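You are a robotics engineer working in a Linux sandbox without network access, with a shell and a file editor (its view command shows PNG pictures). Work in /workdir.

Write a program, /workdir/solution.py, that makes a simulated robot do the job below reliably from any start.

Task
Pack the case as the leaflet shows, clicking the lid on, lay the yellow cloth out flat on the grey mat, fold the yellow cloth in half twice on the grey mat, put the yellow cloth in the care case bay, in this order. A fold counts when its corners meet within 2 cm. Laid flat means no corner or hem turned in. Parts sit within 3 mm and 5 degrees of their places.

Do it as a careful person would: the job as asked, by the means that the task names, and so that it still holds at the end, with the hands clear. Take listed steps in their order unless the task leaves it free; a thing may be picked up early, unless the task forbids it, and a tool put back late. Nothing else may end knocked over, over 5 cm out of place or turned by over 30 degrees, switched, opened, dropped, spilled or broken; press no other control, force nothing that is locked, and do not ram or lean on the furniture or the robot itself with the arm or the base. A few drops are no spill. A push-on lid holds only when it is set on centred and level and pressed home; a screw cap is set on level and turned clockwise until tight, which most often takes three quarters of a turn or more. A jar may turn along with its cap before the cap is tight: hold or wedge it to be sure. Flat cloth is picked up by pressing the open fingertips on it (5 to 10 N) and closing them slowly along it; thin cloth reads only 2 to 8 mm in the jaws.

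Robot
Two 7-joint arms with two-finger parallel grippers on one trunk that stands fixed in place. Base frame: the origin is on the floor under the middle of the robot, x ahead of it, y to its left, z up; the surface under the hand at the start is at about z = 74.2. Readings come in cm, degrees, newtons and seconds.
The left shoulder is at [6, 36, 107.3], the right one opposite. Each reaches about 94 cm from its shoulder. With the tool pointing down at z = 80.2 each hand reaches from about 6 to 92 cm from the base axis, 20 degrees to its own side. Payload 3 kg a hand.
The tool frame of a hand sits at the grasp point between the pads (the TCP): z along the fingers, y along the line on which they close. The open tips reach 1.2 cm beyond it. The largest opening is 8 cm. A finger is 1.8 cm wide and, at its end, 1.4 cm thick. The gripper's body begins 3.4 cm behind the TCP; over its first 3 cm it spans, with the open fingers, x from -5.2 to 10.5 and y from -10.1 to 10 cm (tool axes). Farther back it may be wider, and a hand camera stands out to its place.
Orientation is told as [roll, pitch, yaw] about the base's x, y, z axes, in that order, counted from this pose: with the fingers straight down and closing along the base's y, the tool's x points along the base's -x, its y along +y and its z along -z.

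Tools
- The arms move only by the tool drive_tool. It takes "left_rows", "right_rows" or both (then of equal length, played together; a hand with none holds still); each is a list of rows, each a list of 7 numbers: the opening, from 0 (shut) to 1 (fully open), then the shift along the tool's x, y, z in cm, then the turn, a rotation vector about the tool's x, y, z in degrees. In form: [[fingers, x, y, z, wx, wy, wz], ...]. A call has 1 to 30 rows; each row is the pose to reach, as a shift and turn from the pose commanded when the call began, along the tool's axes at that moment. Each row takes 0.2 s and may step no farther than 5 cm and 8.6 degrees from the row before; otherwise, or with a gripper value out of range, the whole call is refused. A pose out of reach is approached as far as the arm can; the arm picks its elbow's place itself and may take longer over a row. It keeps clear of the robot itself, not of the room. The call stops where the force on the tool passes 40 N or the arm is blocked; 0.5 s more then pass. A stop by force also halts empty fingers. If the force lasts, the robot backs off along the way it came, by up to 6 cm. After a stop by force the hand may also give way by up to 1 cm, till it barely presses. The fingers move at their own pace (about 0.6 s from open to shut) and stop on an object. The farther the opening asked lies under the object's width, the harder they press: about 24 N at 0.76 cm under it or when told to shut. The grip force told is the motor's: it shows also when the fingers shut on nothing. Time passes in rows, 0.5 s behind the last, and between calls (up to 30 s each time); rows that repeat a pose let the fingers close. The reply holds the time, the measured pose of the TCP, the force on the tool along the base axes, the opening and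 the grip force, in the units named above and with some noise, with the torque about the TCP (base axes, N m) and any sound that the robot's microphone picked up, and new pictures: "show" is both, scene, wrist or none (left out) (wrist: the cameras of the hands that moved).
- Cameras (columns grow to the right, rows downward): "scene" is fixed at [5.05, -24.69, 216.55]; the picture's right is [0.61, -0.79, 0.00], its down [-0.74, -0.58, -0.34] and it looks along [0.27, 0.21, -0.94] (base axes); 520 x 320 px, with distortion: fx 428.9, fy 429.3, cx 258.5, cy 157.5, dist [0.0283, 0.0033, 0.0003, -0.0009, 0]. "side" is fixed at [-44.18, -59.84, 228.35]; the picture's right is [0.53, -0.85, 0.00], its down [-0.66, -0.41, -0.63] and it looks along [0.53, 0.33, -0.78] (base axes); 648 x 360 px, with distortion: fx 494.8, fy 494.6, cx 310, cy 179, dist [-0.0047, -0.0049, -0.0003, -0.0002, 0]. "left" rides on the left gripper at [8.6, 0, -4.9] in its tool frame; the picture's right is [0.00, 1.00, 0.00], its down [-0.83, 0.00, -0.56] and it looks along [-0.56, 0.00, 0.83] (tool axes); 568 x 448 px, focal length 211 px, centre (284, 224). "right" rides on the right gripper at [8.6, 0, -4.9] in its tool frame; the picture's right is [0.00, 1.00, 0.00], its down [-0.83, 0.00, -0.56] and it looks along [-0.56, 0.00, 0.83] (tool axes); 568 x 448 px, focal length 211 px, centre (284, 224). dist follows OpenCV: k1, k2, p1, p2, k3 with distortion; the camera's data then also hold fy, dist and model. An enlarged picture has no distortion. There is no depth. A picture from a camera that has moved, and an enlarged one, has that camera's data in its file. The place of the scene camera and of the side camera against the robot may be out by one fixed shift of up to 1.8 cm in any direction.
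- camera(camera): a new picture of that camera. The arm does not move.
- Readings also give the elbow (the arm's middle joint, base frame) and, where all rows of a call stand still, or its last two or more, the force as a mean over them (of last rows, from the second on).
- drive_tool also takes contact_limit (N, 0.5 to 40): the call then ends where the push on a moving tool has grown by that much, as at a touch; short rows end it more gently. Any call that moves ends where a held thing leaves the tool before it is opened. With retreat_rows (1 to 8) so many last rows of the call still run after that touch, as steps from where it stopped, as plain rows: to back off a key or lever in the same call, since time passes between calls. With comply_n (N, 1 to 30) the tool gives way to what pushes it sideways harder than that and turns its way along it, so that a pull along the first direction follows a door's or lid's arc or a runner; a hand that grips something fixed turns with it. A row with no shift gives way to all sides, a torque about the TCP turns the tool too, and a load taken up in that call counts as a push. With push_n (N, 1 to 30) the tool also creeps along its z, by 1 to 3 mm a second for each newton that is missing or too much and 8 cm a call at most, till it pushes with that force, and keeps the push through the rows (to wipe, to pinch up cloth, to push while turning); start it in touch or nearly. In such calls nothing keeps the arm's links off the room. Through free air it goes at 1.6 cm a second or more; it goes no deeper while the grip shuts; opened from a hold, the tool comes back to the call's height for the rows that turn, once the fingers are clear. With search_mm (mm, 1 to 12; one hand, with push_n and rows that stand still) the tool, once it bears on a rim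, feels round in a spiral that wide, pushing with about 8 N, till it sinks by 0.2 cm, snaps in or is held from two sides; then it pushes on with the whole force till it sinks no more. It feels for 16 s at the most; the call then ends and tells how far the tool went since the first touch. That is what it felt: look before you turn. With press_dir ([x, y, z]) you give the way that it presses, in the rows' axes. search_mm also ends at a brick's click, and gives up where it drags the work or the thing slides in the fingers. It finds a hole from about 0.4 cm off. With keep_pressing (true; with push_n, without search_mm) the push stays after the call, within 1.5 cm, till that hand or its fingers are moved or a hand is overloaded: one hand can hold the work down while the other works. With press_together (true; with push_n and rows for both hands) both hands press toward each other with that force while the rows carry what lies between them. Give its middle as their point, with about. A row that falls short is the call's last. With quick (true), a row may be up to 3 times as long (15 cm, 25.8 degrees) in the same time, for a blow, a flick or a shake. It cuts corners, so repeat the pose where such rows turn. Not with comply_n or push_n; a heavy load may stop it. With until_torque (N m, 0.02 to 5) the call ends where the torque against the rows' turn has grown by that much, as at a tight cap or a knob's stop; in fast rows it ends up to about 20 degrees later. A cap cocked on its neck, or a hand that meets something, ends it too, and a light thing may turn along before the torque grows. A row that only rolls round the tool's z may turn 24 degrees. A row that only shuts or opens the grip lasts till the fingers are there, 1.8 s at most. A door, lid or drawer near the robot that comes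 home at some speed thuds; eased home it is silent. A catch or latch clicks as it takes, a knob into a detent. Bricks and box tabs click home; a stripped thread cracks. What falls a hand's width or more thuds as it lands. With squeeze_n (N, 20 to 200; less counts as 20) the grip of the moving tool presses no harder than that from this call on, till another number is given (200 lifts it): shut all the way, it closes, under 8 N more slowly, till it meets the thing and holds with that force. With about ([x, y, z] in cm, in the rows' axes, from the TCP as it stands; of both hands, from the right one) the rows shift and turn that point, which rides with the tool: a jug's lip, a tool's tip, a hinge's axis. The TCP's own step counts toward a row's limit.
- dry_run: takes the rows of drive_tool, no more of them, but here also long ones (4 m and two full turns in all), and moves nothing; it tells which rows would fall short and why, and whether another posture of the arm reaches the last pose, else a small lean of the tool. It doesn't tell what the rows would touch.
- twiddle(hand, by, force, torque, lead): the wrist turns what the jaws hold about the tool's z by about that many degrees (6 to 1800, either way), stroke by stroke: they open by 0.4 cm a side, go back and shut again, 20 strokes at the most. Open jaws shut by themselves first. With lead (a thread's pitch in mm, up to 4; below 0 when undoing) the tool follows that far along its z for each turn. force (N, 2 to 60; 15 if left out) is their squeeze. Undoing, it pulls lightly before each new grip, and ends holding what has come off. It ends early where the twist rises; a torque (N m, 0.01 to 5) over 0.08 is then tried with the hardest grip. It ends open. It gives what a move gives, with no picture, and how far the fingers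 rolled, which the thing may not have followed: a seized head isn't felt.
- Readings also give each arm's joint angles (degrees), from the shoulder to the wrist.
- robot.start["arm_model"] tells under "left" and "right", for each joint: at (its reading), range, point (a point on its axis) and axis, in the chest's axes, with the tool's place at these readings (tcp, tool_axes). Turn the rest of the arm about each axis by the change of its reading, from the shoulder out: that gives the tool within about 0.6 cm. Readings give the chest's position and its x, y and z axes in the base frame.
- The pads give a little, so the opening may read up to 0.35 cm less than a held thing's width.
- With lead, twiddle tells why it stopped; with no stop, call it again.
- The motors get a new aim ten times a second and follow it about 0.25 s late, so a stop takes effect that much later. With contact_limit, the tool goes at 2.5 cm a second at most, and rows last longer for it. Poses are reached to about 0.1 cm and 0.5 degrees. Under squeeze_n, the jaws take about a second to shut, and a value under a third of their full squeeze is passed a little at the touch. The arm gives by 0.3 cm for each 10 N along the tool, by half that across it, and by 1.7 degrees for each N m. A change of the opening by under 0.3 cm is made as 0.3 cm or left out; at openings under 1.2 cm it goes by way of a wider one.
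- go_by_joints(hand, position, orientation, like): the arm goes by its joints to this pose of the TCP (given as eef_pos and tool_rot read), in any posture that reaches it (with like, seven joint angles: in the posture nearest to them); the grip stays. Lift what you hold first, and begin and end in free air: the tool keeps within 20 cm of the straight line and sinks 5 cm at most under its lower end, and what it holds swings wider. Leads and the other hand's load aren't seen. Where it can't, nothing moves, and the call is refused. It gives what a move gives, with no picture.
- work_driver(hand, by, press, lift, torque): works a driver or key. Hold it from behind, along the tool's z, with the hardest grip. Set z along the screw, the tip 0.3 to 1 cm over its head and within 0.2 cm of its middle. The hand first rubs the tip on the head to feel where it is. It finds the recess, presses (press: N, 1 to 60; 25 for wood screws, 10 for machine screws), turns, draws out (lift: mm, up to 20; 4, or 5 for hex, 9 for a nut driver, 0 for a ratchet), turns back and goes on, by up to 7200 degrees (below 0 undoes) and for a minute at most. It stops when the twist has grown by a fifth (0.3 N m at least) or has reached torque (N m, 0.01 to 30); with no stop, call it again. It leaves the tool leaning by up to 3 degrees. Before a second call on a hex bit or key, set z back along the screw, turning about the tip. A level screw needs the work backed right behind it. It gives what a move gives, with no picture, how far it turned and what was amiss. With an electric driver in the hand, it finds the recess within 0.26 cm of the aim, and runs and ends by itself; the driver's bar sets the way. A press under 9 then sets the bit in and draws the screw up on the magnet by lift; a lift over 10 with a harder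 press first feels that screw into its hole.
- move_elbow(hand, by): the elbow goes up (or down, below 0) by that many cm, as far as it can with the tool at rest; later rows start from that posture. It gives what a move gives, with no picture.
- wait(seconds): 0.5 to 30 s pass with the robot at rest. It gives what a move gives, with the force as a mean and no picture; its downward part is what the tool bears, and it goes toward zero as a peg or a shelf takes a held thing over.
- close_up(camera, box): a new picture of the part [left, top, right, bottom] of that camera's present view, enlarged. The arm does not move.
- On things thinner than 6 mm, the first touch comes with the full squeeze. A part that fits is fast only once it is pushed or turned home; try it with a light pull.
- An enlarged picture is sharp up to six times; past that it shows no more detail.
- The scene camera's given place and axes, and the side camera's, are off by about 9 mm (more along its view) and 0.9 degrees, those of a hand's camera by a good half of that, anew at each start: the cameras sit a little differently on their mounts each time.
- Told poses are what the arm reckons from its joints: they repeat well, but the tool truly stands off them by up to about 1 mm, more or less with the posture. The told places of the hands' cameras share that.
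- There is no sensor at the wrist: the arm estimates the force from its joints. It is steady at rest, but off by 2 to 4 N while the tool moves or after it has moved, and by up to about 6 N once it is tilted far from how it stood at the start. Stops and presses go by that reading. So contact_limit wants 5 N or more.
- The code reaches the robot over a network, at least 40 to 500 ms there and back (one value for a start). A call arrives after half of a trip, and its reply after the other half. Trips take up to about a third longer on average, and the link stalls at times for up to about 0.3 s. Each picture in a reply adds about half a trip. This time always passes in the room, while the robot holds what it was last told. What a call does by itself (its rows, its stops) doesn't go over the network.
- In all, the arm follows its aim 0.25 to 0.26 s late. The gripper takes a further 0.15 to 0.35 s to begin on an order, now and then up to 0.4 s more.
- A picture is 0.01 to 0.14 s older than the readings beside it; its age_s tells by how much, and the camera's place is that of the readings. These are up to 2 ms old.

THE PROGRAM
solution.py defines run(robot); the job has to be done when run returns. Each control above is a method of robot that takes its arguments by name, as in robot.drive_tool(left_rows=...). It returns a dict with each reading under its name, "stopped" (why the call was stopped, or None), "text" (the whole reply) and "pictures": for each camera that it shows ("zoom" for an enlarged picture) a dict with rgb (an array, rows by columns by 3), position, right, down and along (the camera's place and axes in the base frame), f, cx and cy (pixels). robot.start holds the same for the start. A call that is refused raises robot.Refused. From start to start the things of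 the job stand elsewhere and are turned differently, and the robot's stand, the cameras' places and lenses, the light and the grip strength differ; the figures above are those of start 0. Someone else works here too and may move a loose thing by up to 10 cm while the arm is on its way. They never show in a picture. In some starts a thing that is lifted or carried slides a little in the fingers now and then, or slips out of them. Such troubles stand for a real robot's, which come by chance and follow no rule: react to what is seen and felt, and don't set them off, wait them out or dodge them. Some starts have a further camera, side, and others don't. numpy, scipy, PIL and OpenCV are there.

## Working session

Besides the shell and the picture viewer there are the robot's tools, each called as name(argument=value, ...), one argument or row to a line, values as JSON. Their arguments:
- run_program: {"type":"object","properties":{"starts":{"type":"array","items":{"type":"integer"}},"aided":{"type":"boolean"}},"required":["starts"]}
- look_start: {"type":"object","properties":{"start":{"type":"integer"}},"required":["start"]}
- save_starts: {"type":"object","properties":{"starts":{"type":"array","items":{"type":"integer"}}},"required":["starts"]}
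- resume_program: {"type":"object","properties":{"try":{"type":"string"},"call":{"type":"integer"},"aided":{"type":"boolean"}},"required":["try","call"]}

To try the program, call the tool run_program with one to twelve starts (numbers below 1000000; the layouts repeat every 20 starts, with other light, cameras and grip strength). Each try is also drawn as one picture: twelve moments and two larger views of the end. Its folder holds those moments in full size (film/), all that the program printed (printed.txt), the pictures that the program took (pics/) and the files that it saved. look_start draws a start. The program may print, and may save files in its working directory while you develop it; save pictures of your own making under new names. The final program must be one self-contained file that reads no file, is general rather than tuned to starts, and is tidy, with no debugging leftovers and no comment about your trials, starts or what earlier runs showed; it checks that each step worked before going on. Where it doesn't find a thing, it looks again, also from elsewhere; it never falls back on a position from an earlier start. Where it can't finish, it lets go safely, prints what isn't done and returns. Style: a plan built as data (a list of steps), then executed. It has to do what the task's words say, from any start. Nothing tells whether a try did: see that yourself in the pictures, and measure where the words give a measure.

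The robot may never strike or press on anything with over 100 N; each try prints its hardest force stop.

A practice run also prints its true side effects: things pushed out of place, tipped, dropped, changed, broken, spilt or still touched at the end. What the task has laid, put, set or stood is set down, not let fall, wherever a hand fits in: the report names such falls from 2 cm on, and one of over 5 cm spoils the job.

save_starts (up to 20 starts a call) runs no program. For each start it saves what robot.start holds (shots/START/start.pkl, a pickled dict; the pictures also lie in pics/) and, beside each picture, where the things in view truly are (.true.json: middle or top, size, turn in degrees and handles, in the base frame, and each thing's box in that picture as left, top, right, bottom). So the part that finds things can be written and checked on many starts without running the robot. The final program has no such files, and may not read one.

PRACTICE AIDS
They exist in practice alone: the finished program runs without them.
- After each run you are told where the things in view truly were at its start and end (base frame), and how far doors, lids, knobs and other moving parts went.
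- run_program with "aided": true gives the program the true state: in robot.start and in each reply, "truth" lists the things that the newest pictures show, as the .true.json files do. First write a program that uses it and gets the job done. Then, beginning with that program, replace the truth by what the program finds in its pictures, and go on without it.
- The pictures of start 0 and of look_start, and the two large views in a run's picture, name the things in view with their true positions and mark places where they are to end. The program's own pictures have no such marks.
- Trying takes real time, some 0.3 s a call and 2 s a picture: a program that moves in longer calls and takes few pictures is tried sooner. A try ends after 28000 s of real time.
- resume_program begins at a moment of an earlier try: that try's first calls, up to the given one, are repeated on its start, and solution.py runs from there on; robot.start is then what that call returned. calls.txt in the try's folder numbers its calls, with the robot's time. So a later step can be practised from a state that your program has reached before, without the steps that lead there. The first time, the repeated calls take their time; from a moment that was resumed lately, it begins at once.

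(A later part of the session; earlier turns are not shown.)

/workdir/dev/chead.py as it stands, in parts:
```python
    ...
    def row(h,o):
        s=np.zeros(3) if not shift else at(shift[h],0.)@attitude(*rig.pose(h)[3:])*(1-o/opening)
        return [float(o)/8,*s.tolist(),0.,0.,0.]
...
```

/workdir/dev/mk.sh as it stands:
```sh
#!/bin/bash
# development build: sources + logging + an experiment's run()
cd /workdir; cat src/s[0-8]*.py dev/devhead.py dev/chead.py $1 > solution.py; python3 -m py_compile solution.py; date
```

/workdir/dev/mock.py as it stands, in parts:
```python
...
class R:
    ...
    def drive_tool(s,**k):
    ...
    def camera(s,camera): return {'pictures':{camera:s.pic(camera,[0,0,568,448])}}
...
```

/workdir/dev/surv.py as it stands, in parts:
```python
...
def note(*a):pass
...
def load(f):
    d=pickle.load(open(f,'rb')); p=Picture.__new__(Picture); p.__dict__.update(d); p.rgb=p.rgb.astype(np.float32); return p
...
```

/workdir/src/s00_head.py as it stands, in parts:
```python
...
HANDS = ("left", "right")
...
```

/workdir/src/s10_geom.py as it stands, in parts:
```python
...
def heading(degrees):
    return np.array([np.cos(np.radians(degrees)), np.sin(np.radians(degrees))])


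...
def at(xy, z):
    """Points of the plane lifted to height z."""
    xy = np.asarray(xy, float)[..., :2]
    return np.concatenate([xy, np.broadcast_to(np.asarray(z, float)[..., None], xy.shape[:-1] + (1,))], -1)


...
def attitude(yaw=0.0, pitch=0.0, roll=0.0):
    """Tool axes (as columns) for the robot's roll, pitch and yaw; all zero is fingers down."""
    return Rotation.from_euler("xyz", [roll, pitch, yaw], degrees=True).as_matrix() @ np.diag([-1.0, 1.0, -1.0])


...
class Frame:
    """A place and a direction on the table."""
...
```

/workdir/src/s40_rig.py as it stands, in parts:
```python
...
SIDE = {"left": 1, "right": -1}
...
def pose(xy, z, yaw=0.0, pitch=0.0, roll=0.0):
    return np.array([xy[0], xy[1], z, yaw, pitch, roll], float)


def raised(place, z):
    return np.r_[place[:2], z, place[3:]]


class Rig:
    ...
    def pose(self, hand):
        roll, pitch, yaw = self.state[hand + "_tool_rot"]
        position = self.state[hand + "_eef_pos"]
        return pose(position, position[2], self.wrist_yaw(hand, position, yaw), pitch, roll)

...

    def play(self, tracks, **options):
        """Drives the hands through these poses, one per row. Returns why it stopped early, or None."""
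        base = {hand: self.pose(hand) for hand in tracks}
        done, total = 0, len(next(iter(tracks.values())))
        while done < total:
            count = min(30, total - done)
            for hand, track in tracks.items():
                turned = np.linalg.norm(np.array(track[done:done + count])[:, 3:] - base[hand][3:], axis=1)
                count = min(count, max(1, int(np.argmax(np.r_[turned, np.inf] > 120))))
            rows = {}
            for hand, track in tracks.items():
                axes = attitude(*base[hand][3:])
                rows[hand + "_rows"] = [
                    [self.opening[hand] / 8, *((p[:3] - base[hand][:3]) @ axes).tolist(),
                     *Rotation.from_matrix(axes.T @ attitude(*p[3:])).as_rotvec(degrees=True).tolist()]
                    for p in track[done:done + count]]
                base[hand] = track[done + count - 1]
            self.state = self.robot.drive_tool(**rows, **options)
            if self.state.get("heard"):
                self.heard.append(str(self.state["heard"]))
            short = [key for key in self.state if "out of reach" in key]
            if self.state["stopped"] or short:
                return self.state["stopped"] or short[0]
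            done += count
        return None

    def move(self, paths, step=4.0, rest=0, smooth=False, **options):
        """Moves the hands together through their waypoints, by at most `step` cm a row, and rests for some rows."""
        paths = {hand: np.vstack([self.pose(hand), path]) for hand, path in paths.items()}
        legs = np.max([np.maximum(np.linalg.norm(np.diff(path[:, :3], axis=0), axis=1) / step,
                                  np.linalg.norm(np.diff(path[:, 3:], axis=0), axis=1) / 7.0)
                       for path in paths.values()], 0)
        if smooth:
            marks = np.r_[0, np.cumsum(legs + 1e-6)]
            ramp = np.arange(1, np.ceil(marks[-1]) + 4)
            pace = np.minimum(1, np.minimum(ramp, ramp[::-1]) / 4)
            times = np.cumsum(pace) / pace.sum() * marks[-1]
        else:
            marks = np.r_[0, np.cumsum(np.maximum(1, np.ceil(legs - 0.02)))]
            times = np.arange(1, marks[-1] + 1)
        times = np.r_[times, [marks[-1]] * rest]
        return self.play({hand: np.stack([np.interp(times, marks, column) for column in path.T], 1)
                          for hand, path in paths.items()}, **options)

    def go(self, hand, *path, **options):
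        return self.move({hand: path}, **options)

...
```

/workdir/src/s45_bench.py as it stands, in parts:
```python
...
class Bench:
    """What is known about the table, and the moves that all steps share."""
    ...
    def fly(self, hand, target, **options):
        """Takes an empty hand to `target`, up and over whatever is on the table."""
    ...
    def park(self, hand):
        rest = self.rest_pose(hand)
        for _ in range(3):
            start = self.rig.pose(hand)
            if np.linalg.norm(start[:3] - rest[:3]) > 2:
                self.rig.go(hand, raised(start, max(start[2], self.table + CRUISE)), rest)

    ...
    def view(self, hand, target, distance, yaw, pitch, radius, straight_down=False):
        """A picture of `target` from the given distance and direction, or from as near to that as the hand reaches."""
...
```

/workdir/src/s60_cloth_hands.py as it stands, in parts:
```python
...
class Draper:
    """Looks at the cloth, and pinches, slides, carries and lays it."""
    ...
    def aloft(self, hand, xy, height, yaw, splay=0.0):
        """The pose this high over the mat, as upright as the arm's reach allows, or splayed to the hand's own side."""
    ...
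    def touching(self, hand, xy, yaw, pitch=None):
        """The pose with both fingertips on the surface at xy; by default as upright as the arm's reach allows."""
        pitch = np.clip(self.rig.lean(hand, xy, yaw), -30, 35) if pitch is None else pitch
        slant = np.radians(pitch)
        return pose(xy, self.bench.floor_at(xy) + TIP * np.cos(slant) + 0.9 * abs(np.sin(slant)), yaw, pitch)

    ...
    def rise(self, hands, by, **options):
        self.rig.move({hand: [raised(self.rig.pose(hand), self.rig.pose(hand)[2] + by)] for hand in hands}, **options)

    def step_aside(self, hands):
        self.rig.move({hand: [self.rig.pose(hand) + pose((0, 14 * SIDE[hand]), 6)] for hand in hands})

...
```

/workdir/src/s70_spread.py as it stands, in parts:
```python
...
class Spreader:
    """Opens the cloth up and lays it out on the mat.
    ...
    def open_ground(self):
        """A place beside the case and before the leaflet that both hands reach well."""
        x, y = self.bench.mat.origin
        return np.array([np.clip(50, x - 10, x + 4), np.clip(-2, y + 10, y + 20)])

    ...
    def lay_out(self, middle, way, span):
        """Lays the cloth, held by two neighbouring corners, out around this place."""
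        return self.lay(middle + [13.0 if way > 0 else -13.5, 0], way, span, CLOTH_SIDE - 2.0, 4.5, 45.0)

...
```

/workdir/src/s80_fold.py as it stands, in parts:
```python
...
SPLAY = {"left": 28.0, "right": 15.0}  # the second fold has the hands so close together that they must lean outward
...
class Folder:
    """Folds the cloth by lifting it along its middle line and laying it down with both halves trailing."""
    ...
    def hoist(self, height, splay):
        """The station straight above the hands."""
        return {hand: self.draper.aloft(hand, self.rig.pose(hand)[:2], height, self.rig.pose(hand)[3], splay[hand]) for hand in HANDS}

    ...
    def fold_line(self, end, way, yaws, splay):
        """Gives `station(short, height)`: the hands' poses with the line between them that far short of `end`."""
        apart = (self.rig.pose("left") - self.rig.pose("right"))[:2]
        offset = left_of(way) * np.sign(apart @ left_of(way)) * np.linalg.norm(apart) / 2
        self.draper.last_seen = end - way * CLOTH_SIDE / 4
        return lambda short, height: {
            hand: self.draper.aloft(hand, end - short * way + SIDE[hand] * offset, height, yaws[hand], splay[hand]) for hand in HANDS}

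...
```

run_program(
  starts=[17,18,12,5,11,3],
  aided=true,
)

```text
start 17: the program ran to its end; ended at 115 s after 53 calls; force stops 0; side effects: none; picture: runs/084_start17/film.png
truly, at the start (base frame, cm): polish bottle middle [51.5, 10.8, 78.4], turned -168.0 degrees; wax tin middle [41.4, 16.5, 75.8], turned 177.0 degrees; rouge stick middle [42.0, 5.9, 77.0], turned -105.0 degrees; wax brush middle [46.0, 28.5, 77.8], turned 4.0 degrees; red lid middle [51.6, 1.7, 74.8], turned 53.0 degrees; yellow cloth middle [67.3, 19.4, 75.7], its own corners [[66.4, 30.3, 74.1], [64.6, 21.2, 74.1], [78.0, 12.3, 74.1], [56.1, 14.7, 74.1]], 33% lying open; grey mat top [61.0, -18.5, 74.2], turned -90.0 degrees; care case bay top [54.1, -51.0, 74.6], turned -90.0 degrees; pine care case middle [58.0, -51.0, 75.7], turned -90.0 degrees; leaflet middle [90.6, -32.6, 87.3], turned -92.0 degrees
truly, at the end (base frame, cm): polish bottle middle [51.5, 10.8, 78.4], turned -168.0 degrees; wax tin middle [41.4, 16.5, 75.8], turned 177.0 degrees; rouge stick middle [42.0, 5.9, 77.0], turned -105.0 degrees; wax brush middle [46.0, 28.5, 77.8], turned 4.0 degrees; red lid middle [51.6, 1.7, 74.8], turned 53.0 degrees; yellow cloth middle [67.3, 19.4, 75.7], its own corners [[66.4, 30.3, 74.1], [64.6, 21.2, 74.1], [78.0, 12.3, 74.1], [56.1, 14.7, 74.1]], 33% lying open; grey mat top [61.0, -18.5, 74.2], turned -90.0 degrees; care case bay top [54.1, -51.0, 74.6], turned -90.0 degrees; pine care case middle [58.0, -51.0, 75.7], turned -90.0 degrees

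start 18: the program ran to its end; ended at 149 s after 52 calls; force stops 0; side effects: none; picture: runs/084_start18/film.png
truly, at the start (base frame, cm): polish bottle middle [55.7, 20.2, 78.4], turned 29.0 degrees; wax tin middle [51.8, 30.8, 75.8], turned 109.0 degrees; rouge stick middle [69.6, 19.0, 77.0], turned 81.0 degrees; wax brush middle [61.9, 39.5, 77.8], turned -44.0 degrees; red lid middle [47.8, 21.3, 74.6], turned -117.0 degrees; yellow cloth middle [72.7, 28.9, 76.0], its own corners [[70.0, 39.7, 74.1], [68.3, 30.1, 74.1], [84.3, 23.8, 74.1], [66.4, 21.4, 74.1]], 28% lying open; grey mat top [66.0, -3.5, 74.2], turned -90.0 degrees; care case bay top [59.1, -36.0, 74.6], turned -90.0 degrees; pine care case middle [63.0, -36.0, 75.7], turned -90.0 degrees
truly, at the end (base frame, cm): polish bottle middle [55.7, 20.2, 78.4], turned 29.0 degrees; wax tin middle [51.8, 30.8, 75.8], turned 109.0 degrees; rouge stick middle [69.6, 19.0, 77.0], turned 81.0 degrees; wax brush middle [61.9, 39.5, 77.8], turned -44.0 degrees; red lid middle [47.8, 21.3, 74.6], turned -117.0 degrees; yellow cloth middle [72.7, 28.9, 76.0], its own corners [[70.0, 39.7, 74.1], [68.3, 30.1, 74.1], [84.3, 23.8, 74.1], [66.4, 21.4, 74.1]], 28% lying open; grey mat top [66.0, -3.5, 74.2], turned -90.0 degrees; care case bay top [59.1, -36.0, 74.6], turned -90.0 degrees; pine care case middle [63.0, -36.0, 75.7], turned -90.0 degrees

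start 12: the program ran to its end; ended at 125 s after 52 calls; force stops 0; side effects: none; picture: runs/084_start12/film.png
truly, at the start (base frame, cm): polish bottle middle [46.3, 13.5, 78.4], turned 70.0 degrees; wax tin middle [36.3, 15.0, 75.8], turned -177.0 degrees; rouge stick middle [50.1, 7.6, 77.0], turned 98.0 degrees; wax brush middle [54.9, 11.0, 77.8], turned 166.0 degrees; red lid middle [35.4, 4.6, 74.6], turned 115.0 degrees; yellow cloth middle [68.0, 17.3, 75.8], its own corners [[64.8, 30.5, 74.8], [64.4, 19.1, 75.4], [78.5, 9.2, 74.1], [60.7, 16.9, 74.1]], 30% lying open; grey mat top [56.0, -18.5, 74.2], turned -90.0 degrees; care case bay top [49.1, -51.0, 74.6], turned -90.0 degrees; pine care case middle [53.0, -51.0, 75.7], turned -90.0 degrees; leaflet middle [88.0, -52.9, 87.3], turned -85.0 degrees
truly, at the end (base frame, cm): polish bottle middle [46.3, 13.5, 78.4], turned 70.0 degrees; wax tin middle [36.3, 15.0, 75.8], turned -177.0 degrees; rouge stick middle [50.1, 7.6, 77.0], turned 98.0 degrees; wax brush middle [54.9, 11.0, 77.8], turned 166.0 degrees; red lid middle [35.4, 4.6, 74.6], turned 115.0 degrees; yellow cloth middle [68.0, 17.3, 75.8], its own corners [[64.8, 30.5, 74.8], [64.4, 19.1, 75.4], [78.5, 9.2, 74.1], [60.7, 16.9, 74.1]], 30% lying open; grey mat top [56.0, -18.5, 74.2], turned -90.0 degrees; care case bay top [49.1, -51.0, 74.6], turned -90.0 degrees; pine care case middle [53.0, -51.0, 75.7], turned -90.0 degrees

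start 5: the program ran to its end; ended at 133 s after 52 calls; force stops 0; side effects: none; picture: runs/084_start5/film.png
truly, at the start (base frame, cm): polish bottle middle [57.5, 39.2, 78.4], turned 156.0 degrees; wax tin middle [51.6, 24.9, 75.8], turned -152.0 degrees; rouge stick middle [54.2, 34.0, 77.0], turned 98.0 degrees; wax brush middle [60.4, 20.5, 77.8], turned -131.0 degrees; red lid middle [42.4, 21.0, 74.6], turned -146.0 degrees; yellow cloth middle [67.4, 28.1, 75.9], its own corners [[64.9, 39.4, 74.1], [64.1, 29.2, 74.1], [77.6, 22.0, 74.1], [59.1, 21.9, 74.8]], 28% lying open; grey mat top [61.0, -3.5, 74.2], turned -90.0 degrees; care case bay top [54.1, -36.0, 74.6], turned -90.0 degrees; pine care case middle [58.0, -36.0, 75.7], turned -90.0 degrees; leaflet middle [93.5, -22.9, 87.3], turned -91.0 degrees
truly, at the end (base frame, cm): polish bottle middle [57.5, 39.2, 78.4], turned 156.0 degrees; wax tin middle [51.6, 24.9, 75.8], turned -152.0 degrees; rouge stick middle [54.2, 34.0, 77.0], turned 98.0 degrees; wax brush middle [60.4, 20.5, 77.8], turned -131.0 degrees; red lid middle [42.4, 21.0, 74.6], turned -146.0 degrees; yellow cloth middle [67.4, 28.1, 75.9], its own corners [[64.9, 39.4, 74.1], [64.1, 29.2, 74.1], [77.6, 22.0, 74.1], [59.1, 21.9, 74.8]], 28% lying open; grey mat top [61.0, -3.5, 74.2], turned -90.0 degrees; care case bay top [54.1, -36.0, 74.6], turned -90.0 degrees; pine care case middle [58.0, -36.0, 75.7], turned -90.0 degrees

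start 11: the program ran to its end; ended at 123 s after 52 calls; force stops 0; side effects: none; picture: runs/084_start11/film.png
truly, at the start (base frame, cm): polish bottle middle [40.5, 31.8, 78.4], turned -170.0 degrees; wax tin middle [42.5, 18.3, 75.8], turned 30.0 degrees; rouge stick middle [33.3, 2.8, 77.0], turned -67.0 degrees; wax brush middle [33.2, 15.1, 77.8], turned 154.0 degrees; red lid middle [31.4, 9.0, 74.6], turned -81.0 degrees; yellow cloth middle [51.9, 19.4, 76.1], its own corners [[48.3, 30.5, 74.1], [48.0, 20.4, 75.5], [61.7, 16.5, 74.1], [43.1, 12.5, 74.1]], 27% lying open; grey mat top [46.0, -18.5, 74.2], turned -90.0 degrees; care case bay top [39.1, -51.0, 74.6], turned -90.0 degrees; leaflet middle [80.3, -42.3, 87.3], turned -94.0 degrees; pine care case middle [43.0, -51.0, 75.7], turned -90.0 degrees
truly, at the end (base frame, cm): polish bottle middle [40.5, 31.8, 78.4], turned -170.0 degrees; wax tin middle [42.5, 18.3, 75.8], turned 30.0 degrees; rouge stick middle [33.3, 2.8, 77.0], turned -67.0 degrees; wax brush middle [33.2, 15.1, 77.8], turned 154.0 degrees; red lid middle [31.4, 9.0, 74.6], turned -81.0 degrees; yellow cloth middle [51.9, 19.4, 76.1], its own corners [[48.3, 30.5, 74.1], [48.0, 20.4, 75.5], [61.7, 16.5, 74.1], [43.1, 12.5, 74.1]], 27% lying open; grey mat top [46.0, -18.5, 74.2], turned -90.0 degrees; care case bay top [39.1, -51.0, 74.6], turned -90.0 degrees; pine care case middle [43.0, -51.0, 75.7], turned -90.0 degrees

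start 3: the program ran to its end; ended at 147 s after 52 calls; force stops 0; side effects: none; picture: runs/084_start3/film.png
truly, at the start (base frame, cm): polish bottle middle [63.3, 25.2, 78.4], turned -7.0 degrees; wax tin middle [40.9, 22.5, 75.8], turned 0.0 degrees; rouge stick middle [45.1, 37.7, 77.0], turned 1.0 degrees; wax brush middle [51.7, 29.8, 77.8], turned -151.0 degrees; red lid middle [43.5, 30.4, 74.6], turned 31.0 degrees; yellow cloth middle [73.1, 35.9, 75.9], its own corners [[72.0, 48.5, 74.5], [69.4, 39.0, 75.8], [81.6, 27.6, 74.1], [68.7, 32.2, 74.1]], 22% lying open; grey mat top [61.0, 1.5, 74.2], turned -90.0 degrees; care case bay top [54.1, -31.0, 74.6], turned -90.0 degrees; pine care case middle [58.0, -31.0, 75.7], turned -90.0 degrees
truly, at the end (base frame, cm): polish bottle middle [63.3, 25.2, 78.4], turned -7.0 degrees; wax tin middle [40.9, 22.5, 75.8], turned 0.0 degrees; rouge stick middle [45.1, 37.7, 77.0], turned 1.0 degrees; wax brush middle [51.7, 29.8, 77.8], turned -151.0 degrees; red lid middle [43.5, 30.4, 74.6], turned 31.0 degrees; yellow cloth middle [73.1, 35.9, 75.9], its own corners [[72.0, 48.5, 74.5], [69.4, 39.0, 75.8], [81.6, 27.6, 74.1], [68.7, 32.2, 74.1]], 22% lying open; grey mat top [61.0, 1.5, 74.2], turned -90.0 degrees; care case bay top [54.1, -31.0, 74.6], turned -90.0 degrees; pine care case middle [58.0, -31.0, 75.7], turned -90.0 degrees
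```

```bash
cd /workdir; for s in 17 18 12 5 11 3; do grep -E 'mat|PINCH|DRAPE' runs/084_start$s/log.txt | cut -c13-220; done
```

```text
mat [ 61.  -18.5]
PINCH 0 0 {'l': 0.2, 'r': 0.1} None [27.71, 16.4, 121.8] [34.7, -26.99, 119.91]
PINCH 0 20 {'l': 0.1, 'r': 0.2} None [30.42, 17.11, 118.09] [33.32, -22.41, 119.1]
PINCH 10 0 {'l': 0.0, 'r': 0.1} None [28.3, 17.79, 122.71] [32.91, -21.3, 118.6]
PINCH 20 0 {'l': 0.0, 'r': 0.1} None [30.12, 19.89, 122.39] [32.5, -20.2, 118.1]
DRAPE 20 20 [(0.1, ''), (0.0, ''), (0.1, ''), (0.0, ''), (0.1, ''), (0.1, '')]
DRAPE 20 0 [(0.1, ''), (0.1, ''), (6.7, 'S'), (0.1, ''), (0.1, ''), (0.1, '')]
DRAPE 10 10 [(0.1, ''), (0.1, ''), (2.8, 'S'), (0.1, ''), (0.1, ''), (0.1, '')]
DRAPE 10 0 [(0.1, ''), (4.0, 'S'), (13.6, 'S'), (7.4, 'S'), (0.1, ''), (0.1, '')]
DRAPE 0 0 [(0.1, ''), (5.2, 'S'), (13.1, 'S'), (7.9, 'S'), (0.1, ''), (0.1, '')]
mat [66.  -3.5]
PINCH 0 0 {'l': 0.1, 'r': 0.0} None [28.99, 23.21, 126.59] [37.99, -29.61, 108.6]
PINCH 0 20 {'l': 0.0, 'r': 10.7}  reach, approached as far as the arm can [31.98, 24.5, 123.42] [38.01, -35.69, 114.02]
PINCH 10 0 {'l': 0.0, 'r': 0.2} None [29.59, 24.68, 126.81] [38.01, -29.48, 108.81]
PINCH 20 0 {'l': 0.1, 'r': 0.1} None [31.1, 27.4, 126.3] [38.0, -29.53, 108.9]
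DRAPE 20 20 [(0.0, ''), (0.1, ''), (0.1, ''), (0.1, ''), (0.1, ''), (0.1, '')]
DRAPE 20 0 [(0.1, ''), (0.1, ''), (0.1, ''), (0.1, ''), (0.1, ''), (0.1, '')]
DRAPE 10 10 [(0.1, ''), (0.1, ''), (0.1, ''), (0.1, ''), (0.1, ''), (0.0, '')]
DRAPE 10 0 [(0.1, ''), (0.1, ''), (0.1, ''), (0.1, ''), (0.1, ''), (0.1, '')]
DRAPE 0 0 [(0.1, ''), (0.1, ''), (0.1, ''), (0.1, ''), (0.1, ''), (0.1, '')]
mat [ 56.  -18.5]
PINCH 0 0 {'l': 0.2, 'r': 0.1} None [26.39, 16.61, 123.81] [33.09, -27.92, 123.6]
PINCH 0 20 {'l': 0.1, 'r': 0.1} None [29.83, 17.9, 120.4] [31.1, -21.9, 122.69]
PINCH 10 0 {'l': 0.1, 'r': 0.0} None [27.1, 17.91, 124.4] [30.6, -20.72, 122.3]
PINCH 20 0 {'l': 0.0, 'r': 0.0} None [28.61, 19.5, 124.01] [30.1, -19.2, 121.69]
DRAPE 20 20 [(0.1, ''), (0.1, ''), (0.1, ''), (0.0, ''), (0.2, ''), (0.1, '')]
DRAPE 20 0 [(0.0, ''), (0.1, ''), (0.0, ''), (0.1, ''), (0.1, ''), (0.1, '')]
DRAPE 10 10 [(0.1, ''), (0.1, ''), (0.1, ''), (0.1, ''), (0.1, ''), (0.1, '')]
DRAPE 10 0 [(0.1, ''), (0.1, ''), (8.0, 'S'), (3.1, 'S'), (0.1, ''), (0.1, '')]
DRAPE 0 0 [(0.1, ''), (0.1, ''), (8.9, 'S'), (4.6, 'S'), (0.0, ''), (0.1, '')]
mat [61.  -3.5]
PINCH 0 0 {'l': 0.1, 'r': 0.1} None [27.4, 23.3, 128.4] [35.79, -24.3, 114.0]
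PINCH 0 20 {'l': 0.1, 'r': 7.6}  reach, approached as far as the arm can [30.52, 25.0, 125.81] [38.2, -37.31, 112.52]
PINCH 10 0 {'l': 0.1, 'r': 0.2} None [28.0, 24.49, 128.52] [38.39, -32.0, 107.81]
PINCH 20 0 {'l': 0.0, 'r': 0.1} None [30.52, 28.12, 127.41] [38.52, -32.31, 107.4]
DRAPE 20 20 [(0.0, ''), (0.1, ''), (0.1, ''), (0.1, ''), (0.1, ''), (0.1, '')]
DRAPE 20 0 [(0.1, ''), (0.1, ''), (0.1, ''), (0.1, ''), (0.1, ''), (0.0, '')]
DRAPE 10 10 [(0.1, ''), (0.1, ''), (0.1, ''), (0.1, ''), (0.1, ''), (0.1, '')]
DRAPE 10 0 [(0.1, ''), (0.1, ''), (0.1, ''), (0.1, ''), (0.1, ''), (0.1, '')]
DRAPE 0 0 [(0.1, ''), (0.1, ''), (0.1, ''), (0.1, ''), (0.1, ''), (0.1, '')]
mat [ 46.  -18.5]
PINCH 0 0 {'l': 0.0, 'r': 0.0} None [22.42, 15.6, 126.79] [29.29, -28.31, 128.79]
PINCH 0 20 {'l': 0.0, 'r': 0.1} None [26.09, 16.99, 124.59] [26.82, -21.69, 127.99]
PINCH 10 0 {'l': 0.1, 'r': 0.1} None [22.6, 16.19, 127.3] [25.8, -19.62, 127.51]
PINCH 20 0 {'l': 0.1, 'r': 0.2} None [24.3, 17.21, 126.69] [24.72, -17.4, 126.62]
DRAPE 20 20 [(0.1, ''), (0.1, ''), (0.1, ''), (0.1, ''), (0.1, ''), (0.0, '')]
DRAPE 20 0 [(0.1, ''), (0.2, ''), (0.1, ''), (0.1, ''), (0.1, ''), (0.2, '')]
DRAPE 10 10 [(0.1, ''), (0.1, ''), (0.1, ''), (0.1, ''), (0.1, ''), (0.1, '')]
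DRAPE 10 0 [(0.1, ''), (0.1, ''), (0.1, ''), (0.1, ''), (0.1, ''), (0.1, '')]
DRAPE 0 0 [(0.1, ''), (0.1, ''), (1.1, 'S'), (0.1, ''), (0.1, ''), (0.1, '')]
mat [61.   1.5]
PINCH 0 0 {'l': 0.0, 'r': 0.1} None [27.1, 25.4, 129.89] [35.1, -22.41, 112.89]
PINCH 0 20 {'l': 0.1, 'r': 8.6}  reach, approached as far as the arm can [30.12, 27.11, 127.49] [37.69, -33.59, 114.69]
PINCH 10 0 {'l': 0.0, 'r': 0.1} None [27.71, 26.61, 129.8] [37.59, -28.01, 109.51]
PINCH 20 0 {'l': 0.1, 'r': 0.1} None [29.5, 29.41, 129.0] [37.61, -28.1, 109.19]
DRAPE 20 20 [(0.1, ''), (0.0, ''), (0.1, ''), (0.1, ''), (0.1, ''), (0.1, '')]
DRAPE 20 0 [(0.1, ''), (0.1, ''), (0.1, ''), (0.1, ''), (0.1, ''), (0.1, '')]
DRAPE 10 10 [(0.1, ''), (0.1, ''), (0.1, ''), (0.0, ''), (0.0, ''), (0.1, '')]
DRAPE 10 0 [(0.0, ''), (0.1, ''), (0.1, ''), (0.0, ''), (0.1, ''), (0.1, '')]
DRAPE 0 0 [(0.1, ''), (0.1, ''), (0.1, ''), (0.1, ''), (0.2, ''), (0.1, '')]
```

```bash
cd /workdir; sed -n '/PACKED/,$p' runs/083_start30/log.txt | sed -n '1,48p' | cut -c1-220; python3 - <<'E'
import pickle,glob,numpy as np
for f in sorted(glob.glob('/workdir/runs/083_start30/look*.pkl')):
    d=pickle.load(open(f,'rb'))
    if 470<d['clock']<520: print(f[-11:],d['clock'],d['hand'],d['pose'].round(1))
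E
grep -n ' 48[0-9]\.\| 49[0-9]\.\| 50[0-9]\.' runs/083_start30/calls.txt
```

```text
 379.4  526 PACKED
 382.9  529    look 34 left
 385.1  531    look 35 left
 385.1  532 spread [[58.4,50.1,-0.1],[58.8,41.6,0.5],[74.4,35.2,-0.1],[56.8,31.4,-0.1]] 0.26 5.8 {}
 385.1  532    hem [4.22 4.35 5.02 2.98] 0.26 0 0
 385.1  532 open up
 385.1  532    take left -90.0 true 2 0.4
 394.6  546 press ('l', array([ 71.94,  34.17, -73.09,   0.  ]), array([ 0.1 , -0.04,  0.08]), np.float64(5.3))
 402.9  568 pinch [('left', 0.0)]
 402.9  568    pinched [[58.4,50.0,-0.1],[59.4,41.3,0.5],[72.9,34.8,-0.1],[58.7,30.7,-0.1]] 0.26 5.7 {}
 402.9  568 CLOTH LOST {'left'} [array([71.96, 34.15, 75.85])]
 404.5  570    take left -90.0 true 2 1.3
 409.8  585 press ('l', array([ 71.37,  33.99, -73.09,   0.  ]), array([ 0.03, -0.03,  0.07]), np.float64(3.2))
 419.8  620 pinch [('left', 0.18)]
 419.8  620    pinched [[58.4,50.0,-0.1],[59.5,41.1,0.7],[70.4,33.9,4.5],[59.2,30.4,-0.1]] 0.25 5.7 {}
 432.3  664    hung [[56.5,-9.7,6.7],[50.0,0.5,19.5],[49.8,-8.4,46.5],[51.6,-2.9,19.7]] 0.11 46.5 {13:3.8}
 432.3  664     [(0.18, array([ 0. ,  0.6, -1. ]))]
 448.1  722    look 36 right
 448.1  722 trailing [57.36  0.91] 56.71 0.27 true 0 0.3
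 448.1  722    length 32.79
 448.1  722    take right 90.0 true 0 5.5
 456.2  746 press ('r', array([53.01,  5.87, -5.41,  0.  ]), array([0.02, 0.04, 0.1 ]), np.float64(4.8))
 463.2  764 pinch [('right', 0.18)]
 463.2  764    pinched [[53.1,2.9,0.3],[51.2,17.2,0.1],[49.9,32.8,6.7],[50.5,16.6,0.1]] 0.39 6.7 {13:0.9}
 470.4  781    hung [[66.0,-5.2,26.4],[66.1,10.6,9.8],[65.7,24.5,31.6],[68.5,11.8,8.7]] 0.26 31.6 {13:2.9}
 470.4  781     [(0.18, array([ 0.3,  0.2, -1.3])), (0.18, array([-0.5, -0.9, -1.9]))]
 486.3  829    look 37 right
 486.3  830 trailing [60.95 13.02] 95.36 0.19 true 3 0.3
 486.3  830    apart 22.9
 486.3  830    take right 90.0 true 3 0.3
 491.8  848     STOP right hand out of reach, approached as far as the arm can row 4 (row 4: the arm would meet the other arm; short by 3.0 cm and 0.0 degrees)
 491.8  848 press: not there
 491.8  848    take right 135.0 true 3 0.3
 496.5  863     STOP right hand out of reach, approached as far as the arm can row 4 (row 4: the arm would meet the other arm; short by 2.9 cm and 0.0 degrees)
 496.5  863 press: not there
 496.5  863    take right -180.0 true 3 0.3
 501.0  878     STOP right hand out of reach, approached as far as the arm can row 3 (row 3: the arm would meet the other arm; short by 1.0 cm and 0.0 degrees)
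 501.0  878 press: not there
 501.0  878 step failed
 505.1  889     STOP left hand out of reach, approached as far as the arm can row 1 (row 1: the arm would meet the other arm; short by 2.4 cm and 0.0 degrees)
 506.0  891     STOP left hand out of reach, approached as far as the arm can row 1 (row 1: the arm would meet the other arm; short by 2.5 cm and 0.0 degrees)
 506.9  892     STOP left hand out of reach, approached as far as the arm can row 1 (row 1: the arm would meet the other arm; short by 2.5 cm and 0.0 degrees)
 514.4  902    look 38 right
 514.4  902 spread [[41.0,-5.4,0.1],[56.7,10.8,0.1],[38.3,30.6,0.5],[61.1,13.3,0.1]] 0.56 2.9 {13:5.1}
 514.4  902    hem [5.73 1.7  1.54 4.8 ] 0.53 0 0
 514.4  903 lay again 52.47 1 1.54 False
 514.4  903    take left -90.0 true 2 0.6
 520.4  918 press ('l', array([39.  , 27.72,  7.47,  0.  ]), array([ 0.03, -0.04,  0.1 ]), np.float64(5.6))
look037.pkl 486.3 right [56.   6.5 93.  44.7 24.2 -0.3]
look038.pkl 514.4 right [ 57.4  10.2 109.8  -0.2  17.8   0. ]
223:223 480.1 s drive_tool
224:224 481.6 s drive_tool
225:225 483.6 s drive_tool
226:226 486.3 s drive_tool
227:227 486.5 s close_up
228:228 489.6 s drive_tool
229:229 491.8 s drive_tool
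230:230 494.5 s drive_tool
231:231 496.5 s drive_tool
232:232 499.2 s drive_tool
233:233 501.0 s drive_tool
234:234 502.6 s drive_tool
235:235 504.1 s drive_tool
236:236 505.1 s drive_tool
237:237 506.0 s drive_tool
238:238 506.9 s drive_tool
```

```bash
cd /workdir; ls runs/083_start30/film runs/083_start30/pics | tr '\n' ' '; sed -n '215,226p' runs/083_start30/calls.txt; ls runs/083_start30 | grep -v look
```

```text
runs/083_start30/film: 00_0s.png 01_38s.png 02_84s.png 03_132s.png 04_189s.png 05_264s.png 06_372s.png 07_517s.png 08_715s.png 09_841s.png 10_986s.png 11_1135s.png  runs/083_start30/pics: 000_left.json 000_left.png 000_right.json 000_right.png 000_scene.json 000_scene.png 000_side.json 000_side.png 003_right.json 003_right.png 010_zoom.json 010_zoom.png 012_zoom.json 012_zoom.png 017_zoom.json 017_zoom.png 019_zoom.json 019_zoom.png 023_zoom.json 023_zoom.png 026_zoom.json 026_zoom.png 030_zoom.json 030_zoom.png 032_zoom.json 032_zoom.png 036_zoom.json 036_zoom.png 039_zoom.json 039_zoom.png 041_zoom.json 041_zoom.png 044_zoom.json 044_zoom.png 047_zoom.json 047_zoom.png 061_zoom.json 061_zoom.png 076_zoom.json 076_zoom.png 087_zoom.json 087_zoom.png 093_zoom.json 093_zoom.png 095_zoom.json 095_zoom.png 097_zoom.json 097_zoom.png 114_zoom.json 114_zoom.png 123_zoom.json 123_zoom.png 137_zoom.json 137_zoom.png 139_zoom.json 139_zoom.png 153_zoom.json 153_zoom.png 161_zoom.json 161_zoom.png 164_zoom.json 164_zoom.png 176_zoom.json 176_zoom.png 189_zoom.json 189_zoom.png 194_zoom.json 194_zoom.png 196_zoom.json 196_zoom.png 205_zoom.json 205_zoom.png 214_zoom.json 214_zoom.png 216_zoom.json 216_zoom.png 218_zoom.json 218_zoom.png 247_zoom.json 247_zoom.png 267_zoom.json 267_zoom.png 282_zoom.json 282_zoom.png 312_zoom.json 312_zoom.png 322_zoom.json 322_zoom.png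 333_zoom.json 333_zoom.png 335_zoom.json 335_zoom.png 337_zoom.json 337_zoom.png 341_zoom.json 341_zoom.png 343_zoom.json 343_zoom.png 365_zoom.json 365_zoom.png 368_zoom.json 368_zoom.png 376_zoom.json 376_zoom.png 379_zoom.json 379_zoom.png 399_zoom.json 399_zoom.png 409_zoom.json 409_zoom.png 411_zoom.json 411_zoom.png 413_zoom.json 413_zoom.png 432_zoom.json 432_zoom.png 434_zoom.json 434_zoom.png 457_zoom.json 457_zoom.png 478_zoom.json 478_zoom.png 483_zoom.json 483_zoom.png 485_zoom.json 485_zoom.png 505_zoom.json 505_zoom.png 528_zoom.json 528_zoom.png 215 462.0 s drive_tool
216 463.2 s drive_tool
217 466.2 s drive_tool
218 469.1 s drive_tool
219 470.4 s drive_tool
220 472.4 s drive_tool
221 476.3 s drive_tool
222 478.5 s drive_tool
223 480.1 s drive_tool
224 481.6 s drive_tool
225 483.6 s drive_tool
226 486.3 s drive_tool
bench.pkl
calls.txt
film
film.png
log.txt
pics
printed.txt
shots.png
solution.py
```

View /workdir/runs/083_start30/film/07_517s.png

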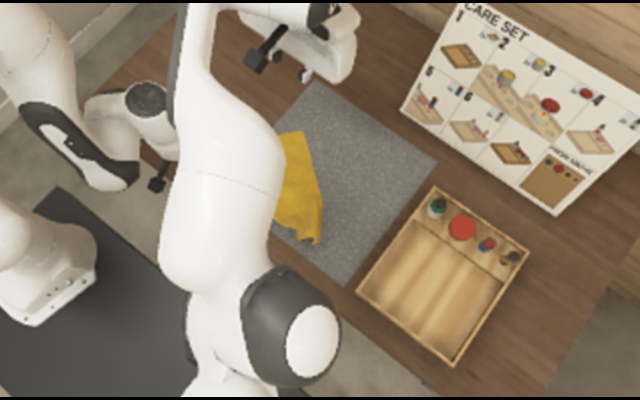

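View /workdir/runs/083_start30/pics/218_zoom.png

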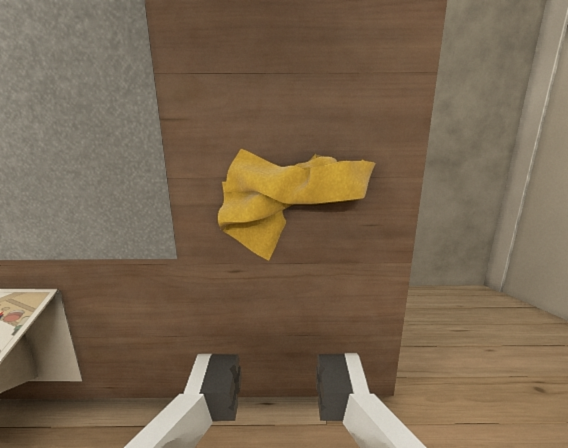

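```bash
cd /workdir; python3 - <<'E'
import re
p='src/s40_rig.py'; s=open(p).read()
old=s[s.index('    def play(self, tracks'):s.index('    def move(self, paths')]
new='''    def play(self, tracks, **options):
        """Drives the hands through these poses, one per row. Returns why it stopped early, or None."""
        base = {hand: self.pose(hand) for hand in tracks}
        done, total, crowded = 0, len(next(iter(tracks.values()))), 0
        while done < total:
            count = min(30, total - done)
            for hand, track in tracks.items():
                turned = np.linalg.norm(np.array(track[done:done + count])[:, 3:] - base[hand][3:], axis=1)
                count = min(count, max(1, int(np.argmax(np.r_[turned, np.inf] > 120))))
            rows = {}
            for hand, track in tracks.items():
                axes = attitude(*base[hand][3:])
                rows[hand + "_rows"] = [
                    [self.opening[hand] / 8, *((p[:3] - base[hand][:3]) @ axes).tolist(),
                     *Rotation.from_matrix(axes.T @ attitude(*p[3:])).as_rotvec(degrees=True).tolist()]
                    for p in track[done:done + count]]
                base[hand] = track[done + count - 1]
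            self.state = self.robot.drive_tool(**rows, **options)
            if self.state.get("heard"):
                self.heard.append(str(self.state["heard"]))
            stopped = self.state["stopped"] or next((text for key, text in self.state.items() if "out of reach" in key), None)
            if not stopped:
                done += count
                continue
            if "other arm" not in stopped or crowded == 3:
                return stopped
            note("   crowded", stopped[:90], [self.state[h + "_elbow"] for h in HANDS])
            crowded += 1
            for hand in HANDS:
                self.state = self.robot.move_elbow(hand=hand, by=25)
            note("   elbows", [self.state[h + "_elbow"] for h in HANDS])
            base = {hand: self.pose(hand) for hand in tracks}
            gaps = np.max([np.linalg.norm((np.array(track[done:done + count]) - base[hand]) / [5, 5, 5, 8.6, 8.6, 8.6], axis=1)
                           for hand, track in tracks.items()], 0)
            if gaps.min() > 0.95:
                return stopped
            done += int(np.argmin(gaps))
        return None

'''
open(p,'w').write(s.replace(old,new))
E
cat > dev/a2.py <<'E'
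def run(robot):
    bench=Bench(robot); rig=bench.rig; dr=Draper(bench); sp=Spreader(dr); fo=Folder(dr)
    t=robot.camera(camera='scene')['truth']; T={x['name']:x for x in t}
    m=np.array((T['grey mat'].get('top') or T['grey mat']['centre'])[:2]); bench.table=75.0; bench.mat=Frame(m,0.0); note('mat',m)
    bench.case=Frame(m+[-3,-32.5],0.)
    for h in HANDS: bench.park(h)
    dr.holds=lambda:True
    def gap(P): return {h[0]:round(float(np.linalg.norm((rig.pose(h)-p)[:3])),1) for h,p in P.items()}
    def el(): return [np.round(rig.state[h+'_elbow']) for h in HANDS]
    # neighbour
    end=np.array([max(m[0]-16,33),sp.open_ground[1]])
    for yl in (-20,-200):
        L=end+[1,14]; bench.fly('left',dr.aloft('left',L,3,yl,12)); bench.holding={'left'}
        bench.view('right',at(end+[19,-3],74),27,45,24,17,True)
        q=dr.touching('right',L+[17,-13],105.); bench.fly('right',raised(q,87)); r=rig.go('right',raised(q,q[2]+1))
        note('NEIGH',yl,gap({'right':q}),r,el())
        dr.rise(['right'],12); bench.holding=set(); bench.park('right'); bench.park('left')
    # fold 1
    P={'left':dr.touching('left',m+[-13.4,.8],0.),'right':dr.touching('right',m+[13.4,.8],0.)}
    for h,p in P.items(): bench.fly(h,dr.aloft(h,p[:2]+[0,8*SIDE[h]],12,0.))
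    r=rig.move({h:[raised(p,rig.pose(h)[2]),raised(p,p[2]+1)] for h,p in P.items()}); note('PINCH1',gap(P),r,el())
    out=[]
    for y,hh in ((7.3,10),(13,18.2),(11,14.7),(1.5,5.2),(-2.5,2.5)):
        Q={h:dr.aloft(h,[P[h][0],m[1]+y],hh,0.) for h in HANDS}
        r=rig.move({h:[p] for h,p in Q.items()},step=2.5,smooth=True,rest=1); out.append((max(gap(Q).values()),'S' if r else ''))
    note('DRAPE',out,el()); dr.rise(HANDS,8); dr.step_aside(HANDS)
    # fold 2
    bench.view('left',at(m+[0,9],74),13,-90,10,6,True); bench.view('right',at(m+[0,-5],74),13,90,10,6,True); dr.step_aside(['right'])
    P={'left':dr.touching('left',m+[0,9.5],-90.,-28.),'right':dr.touching('right',m+[0,-4.5],90.,-15.)}
    for h,p in P.items(): bench.fly(h,dr.aloft(h,p[:2]+[0,8*SIDE[h]],12,p[3]))
    r=rig.move({h:[raised(p,rig.pose(h)[2]),raised(p,p[2]+1)] for h,p in P.items()}); note('PINCH2',gap(P),r,el())
    station=fo.fold_line(np.array([np.clip(m[0]+4,53,63),m[1]+5]),heading(0),{'left':-90,'right':90},SPLAY); out=[]
    for Q in (fo.hoist(18.2,SPLAY),station(17.2,18.2),station(7,11),station(0,2.4)):
        r=rig.move({h:[p] for h,p in Q.items()},step=2.5,smooth=True,rest=1); out.append((max(gap(Q).values()),'S' if r else ''))
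    note('FOLD2',out,el()); dr.rise(HANDS,8); dr.step_aside(HANDS)
    for h in HANDS[::-1]: bench.park(h)
    # side hem
    P={'left':dr.touching('left',m+[-12,-8],-226.),'right':dr.touching('right',m+[11,-8],43.)}
    if P['left'][1]>-21:
        for h,p in P.items(): bench.fly(h,raised(p,p[2]+1)); bench.holding.add(h)
        note('SIDE',gap(P)); sp.twist={'left':-90.,'right':90.}; dr.drape=lambda *a:True
        sp.lay_out(sp.middle,1,22.); note('SIDE done',[rig.pose(h) for h in HANDS],el())
    bench.holding=set()
    for h in HANDS[::-1]: bench.park(h)
E
dev/mk.sh dev/a2.py
```

```text
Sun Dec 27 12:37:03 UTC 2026
```

run_program(
  starts=[17,18,10,3,11],
  aided=true,
)

```text
start 17: the program ran to its end; ended at 136 s after 58 calls; force stops 0; side effects: none; picture: runs/085_start17/film.png
truly, at the start (base frame, cm): polish bottle middle [51.5, 10.8, 78.4], turned -168.0 degrees; wax tin middle [41.4, 16.5, 75.8], turned 177.0 degrees; rouge stick middle [42.0, 5.9, 77.0], turned -105.0 degrees; wax brush middle [46.0, 28.5, 77.8], turned 4.0 degrees; red lid middle [51.6, 1.7, 74.8], turned 53.0 degrees; yellow cloth middle [67.3, 19.4, 75.7], its own corners [[66.4, 30.3, 74.1], [64.6, 21.2, 74.1], [78.0, 12.3, 74.1], [56.1, 14.7, 74.1]], 33% lying open; grey mat top [61.0, -18.5, 74.2], turned -90.0 degrees; care case bay top [54.1, -51.0, 74.6], turned -90.0 degrees; pine care case middle [58.0, -51.0, 75.7], turned -90.0 degrees; leaflet middle [90.6, -32.6, 87.3], turned -92.0 degrees
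truly, at the end (base frame, cm): polish bottle middle [51.5, 10.8, 78.4], turned -168.0 degrees; wax tin middle [41.4, 16.5, 75.8], turned 177.0 degrees; rouge stick middle [42.0, 5.9, 77.0], turned -105.0 degrees; wax brush middle [46.0, 28.5, 77.8], turned 4.0 degrees; red lid middle [51.6, 1.7, 74.8], turned 53.0 degrees; yellow cloth middle [67.3, 19.4, 75.7], its own corners [[66.4, 30.3, 74.1], [64.6, 21.2, 74.1], [78.0, 12.3, 74.1], [56.1, 14.7, 74.1]], 33% lying open; grey mat top [61.0, -18.5, 74.2], turned -90.0 degrees; care case bay top [54.1, -51.0, 74.6], turned -90.0 degrees; pine care case middle [58.0, -51.0, 75.7], turned -90.0 degrees

start 18: the program ran to its end; ended at 219 s after 72 calls; force stops 0; side effects: none; picture: runs/085_start18/film.png
truly, at the start (base frame, cm): polish bottle middle [55.7, 20.2, 78.4], turned 29.0 degrees; wax tin middle [51.8, 30.8, 75.8], turned 109.0 degrees; rouge stick middle [69.6, 19.0, 77.0], turned 81.0 degrees; wax brush middle [61.9, 39.5, 77.8], turned -44.0 degrees; red lid middle [47.8, 21.3, 74.6], turned -117.0 degrees; yellow cloth middle [72.7, 28.9, 76.0], its own corners [[70.0, 39.7, 74.1], [68.3, 30.1, 74.1], [84.3, 23.8, 74.1], [66.4, 21.4, 74.1]], 28% lying open; grey mat top [66.0, -3.5, 74.2], turned -90.0 degrees; care case bay top [59.1, -36.0, 74.6], turned -90.0 degrees; pine care case middle [63.0, -36.0, 75.7], turned -90.0 degrees
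truly, at the end (base frame, cm): polish bottle middle [55.7, 20.3, 78.4], turned 27.0 degrees; wax tin middle [51.8, 30.8, 75.8], turned 109.0 degrees; rouge stick middle [69.6, 19.0, 77.0], turned 81.0 degrees; wax brush middle [61.9, 39.5, 77.8], turned -44.0 degrees; red lid middle [47.8, 21.3, 74.6], turned -117.0 degrees; yellow cloth middle [72.7, 28.9, 76.0], its own corners [[70.0, 39.7, 74.1], [68.3, 30.1, 74.1], [84.3, 23.8, 74.1], [66.4, 21.4, 74.1]], 28% lying open; grey mat top [66.0, -3.5, 74.2], turned -90.0 degrees; care case bay top [59.1, -36.0, 74.6], turned -90.0 degrees

start 10: the program ran to its end; ended at 191 s after 64 calls; force stops 4, the hardest at 45 N; side effects: none; picture: runs/085_start10/film.png
truly, at the start (base frame, cm): polish bottle middle [42.9, 28.5, 78.4], turned -11.0 degrees; wax tin middle [41.8, 43.3, 75.8], turned 168.0 degrees; rouge stick middle [54.2, 26.8, 77.0], turned -6.0 degrees; wax brush middle [48.2, 45.6, 77.8], turned -148.0 degrees; red lid middle [52.9, 37.8, 74.6], turned 151.0 degrees; yellow cloth middle [62.8, 39.5, 76.1], its own corners [[58.3, 49.4, 74.1], [58.8, 41.5, 74.7], [74.4, 35.2, 74.1], [56.8, 31.3, 74.1]], 26% lying open; grey mat top [56.0, 1.5, 74.2], turned -90.0 degrees; care case bay top [49.1, -31.0, 74.6], turned -90.0 degrees; pine care case middle [53.0, -31.0, 75.7], turned -90.0 degrees; leaflet middle [88.6, -23.1, 87.3], turned -91.0 degrees
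truly, at the end (base frame, cm): polish bottle middle [43.0, 28.5, 78.3], turned -12.0 degrees; wax tin middle [41.8, 43.3, 75.8], turned 168.0 degrees; rouge stick middle [54.2, 26.8, 77.0], turned -6.0 degrees; wax brush middle [48.2, 45.6, 77.8], turned -148.0 degrees; red lid middle [52.9, 37.8, 74.6], turned 151.0 degrees; yellow cloth middle [62.8, 39.5, 76.1], its own corners [[58.3, 49.4, 74.1], [58.8, 41.5, 74.7], [74.4, 35.2, 74.1], [56.8, 31.3, 74.1]], 26% lying open; grey mat top [56.0, 1.5, 74.2], turned -90.0 degrees; care case bay top [49.1, -31.0, 74.6], turned -90.0 degrees; pine care case middle [53.0, -31.0, 75.7], turned -90.0 degrees

start 3: the program ran to its end; ended at 189 s after 63 calls; force stops 0; side effects: none; picture: runs/085_start3/film.png
truly, at the start (base frame, cm): polish bottle middle [63.3, 25.2, 78.4], turned -7.0 degrees; wax tin middle [40.9, 22.5, 75.8], turned 0.0 degrees; rouge stick middle [45.1, 37.7, 77.0], turned 1.0 degrees; wax brush middle [51.7, 29.8, 77.8], turned -151.0 degrees; red lid middle [43.5, 30.4, 74.6], turned 31.0 degrees; yellow cloth middle [73.1, 35.9, 75.9], its own corners [[72.0, 48.5, 74.5], [69.4, 39.0, 75.8], [81.6, 27.6, 74.1], [68.7, 32.2, 74.1]], 22% lying open; grey mat top [61.0, 1.5, 74.2], turned -90.0 degrees; care case bay top [54.1, -31.0, 74.6], turned -90.0 degrees; pine care case middle [58.0, -31.0, 75.7], turned -90.0 degrees
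truly, at the end (base frame, cm): polish bottle middle [65.9, 25.6, 78.4], turned -11.0 degrees; wax tin middle [40.9, 22.5, 75.8], turned 0.0 degrees; rouge stick middle [45.1, 37.7, 77.0], turned 1.0 degrees; wax brush middle [51.7, 29.8, 77.8], turned -151.0 degrees; red lid middle [43.5, 30.4, 74.6], turned 31.0 degrees; yellow cloth middle [73.1, 35.9, 75.9], its own corners [[72.0, 48.5, 74.5], [69.4, 39.0, 75.8], [81.6, 27.6, 74.1], [68.7, 32.2, 74.1]], 22% lying open; grey mat top [61.0, 1.5, 74.2], turned -90.0 degrees; care case bay top [54.1, -31.0, 74.6], turned -90.0 degrees

start 11: the program ran to its end; ended at 151 s after 58 calls; force stops 3, the hardest at 40 N; side effects: none; picture: runs/085_start11/film.png
truly, at the start (base frame, cm): polish bottle middle [40.5, 31.8, 78.4], turned -170.0 degrees; wax tin middle [42.5, 18.3, 75.8], turned 30.0 degrees; rouge stick middle [33.3, 2.8, 77.0], turned -67.0 degrees; wax brush middle [33.2, 15.1, 77.8], turned 154.0 degrees; red lid middle [31.4, 9.0, 74.6], turned -81.0 degrees; yellow cloth middle [51.9, 19.4, 76.1], its own corners [[48.3, 30.5, 74.1], [48.0, 20.4, 75.5], [61.7, 16.5, 74.1], [43.1, 12.5, 74.1]], 27% lying open; grey mat top [46.0, -18.5, 74.2], turned -90.0 degrees; care case bay top [39.1, -51.0, 74.6], turned -90.0 degrees; leaflet middle [80.3, -42.3, 87.3], turned -94.0 degrees; pine care case middle [43.0, -51.0, 75.7], turned -90.0 degrees
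truly, at the end (base frame, cm): polish bottle middle [40.5, 31.8, 78.4], turned -170.0 degrees; wax tin middle [42.5, 18.3, 75.8], turned 30.0 degrees; rouge stick middle [33.3, 2.8, 77.0], turned -67.0 degrees; wax brush middle [33.1, 15.0, 77.8], turned 154.0 degrees; red lid middle [31.4, 9.0, 74.6], turned -81.0 degrees; yellow cloth middle [51.9, 19.4, 76.1], its own corners [[48.3, 30.5, 74.1], [48.0, 20.4, 75.5], [61.7, 16.5, 74.1], [43.1, 12.5, 74.1]], 27% lying open; grey mat top [46.0, -18.5, 74.2], turned -90.0 degrees; care case bay top [39.1, -51.0, 74.6], turned -90.0 degrees; pine care case middle [43.0, -51.0, 75.7], turned -90.0 degrees
```

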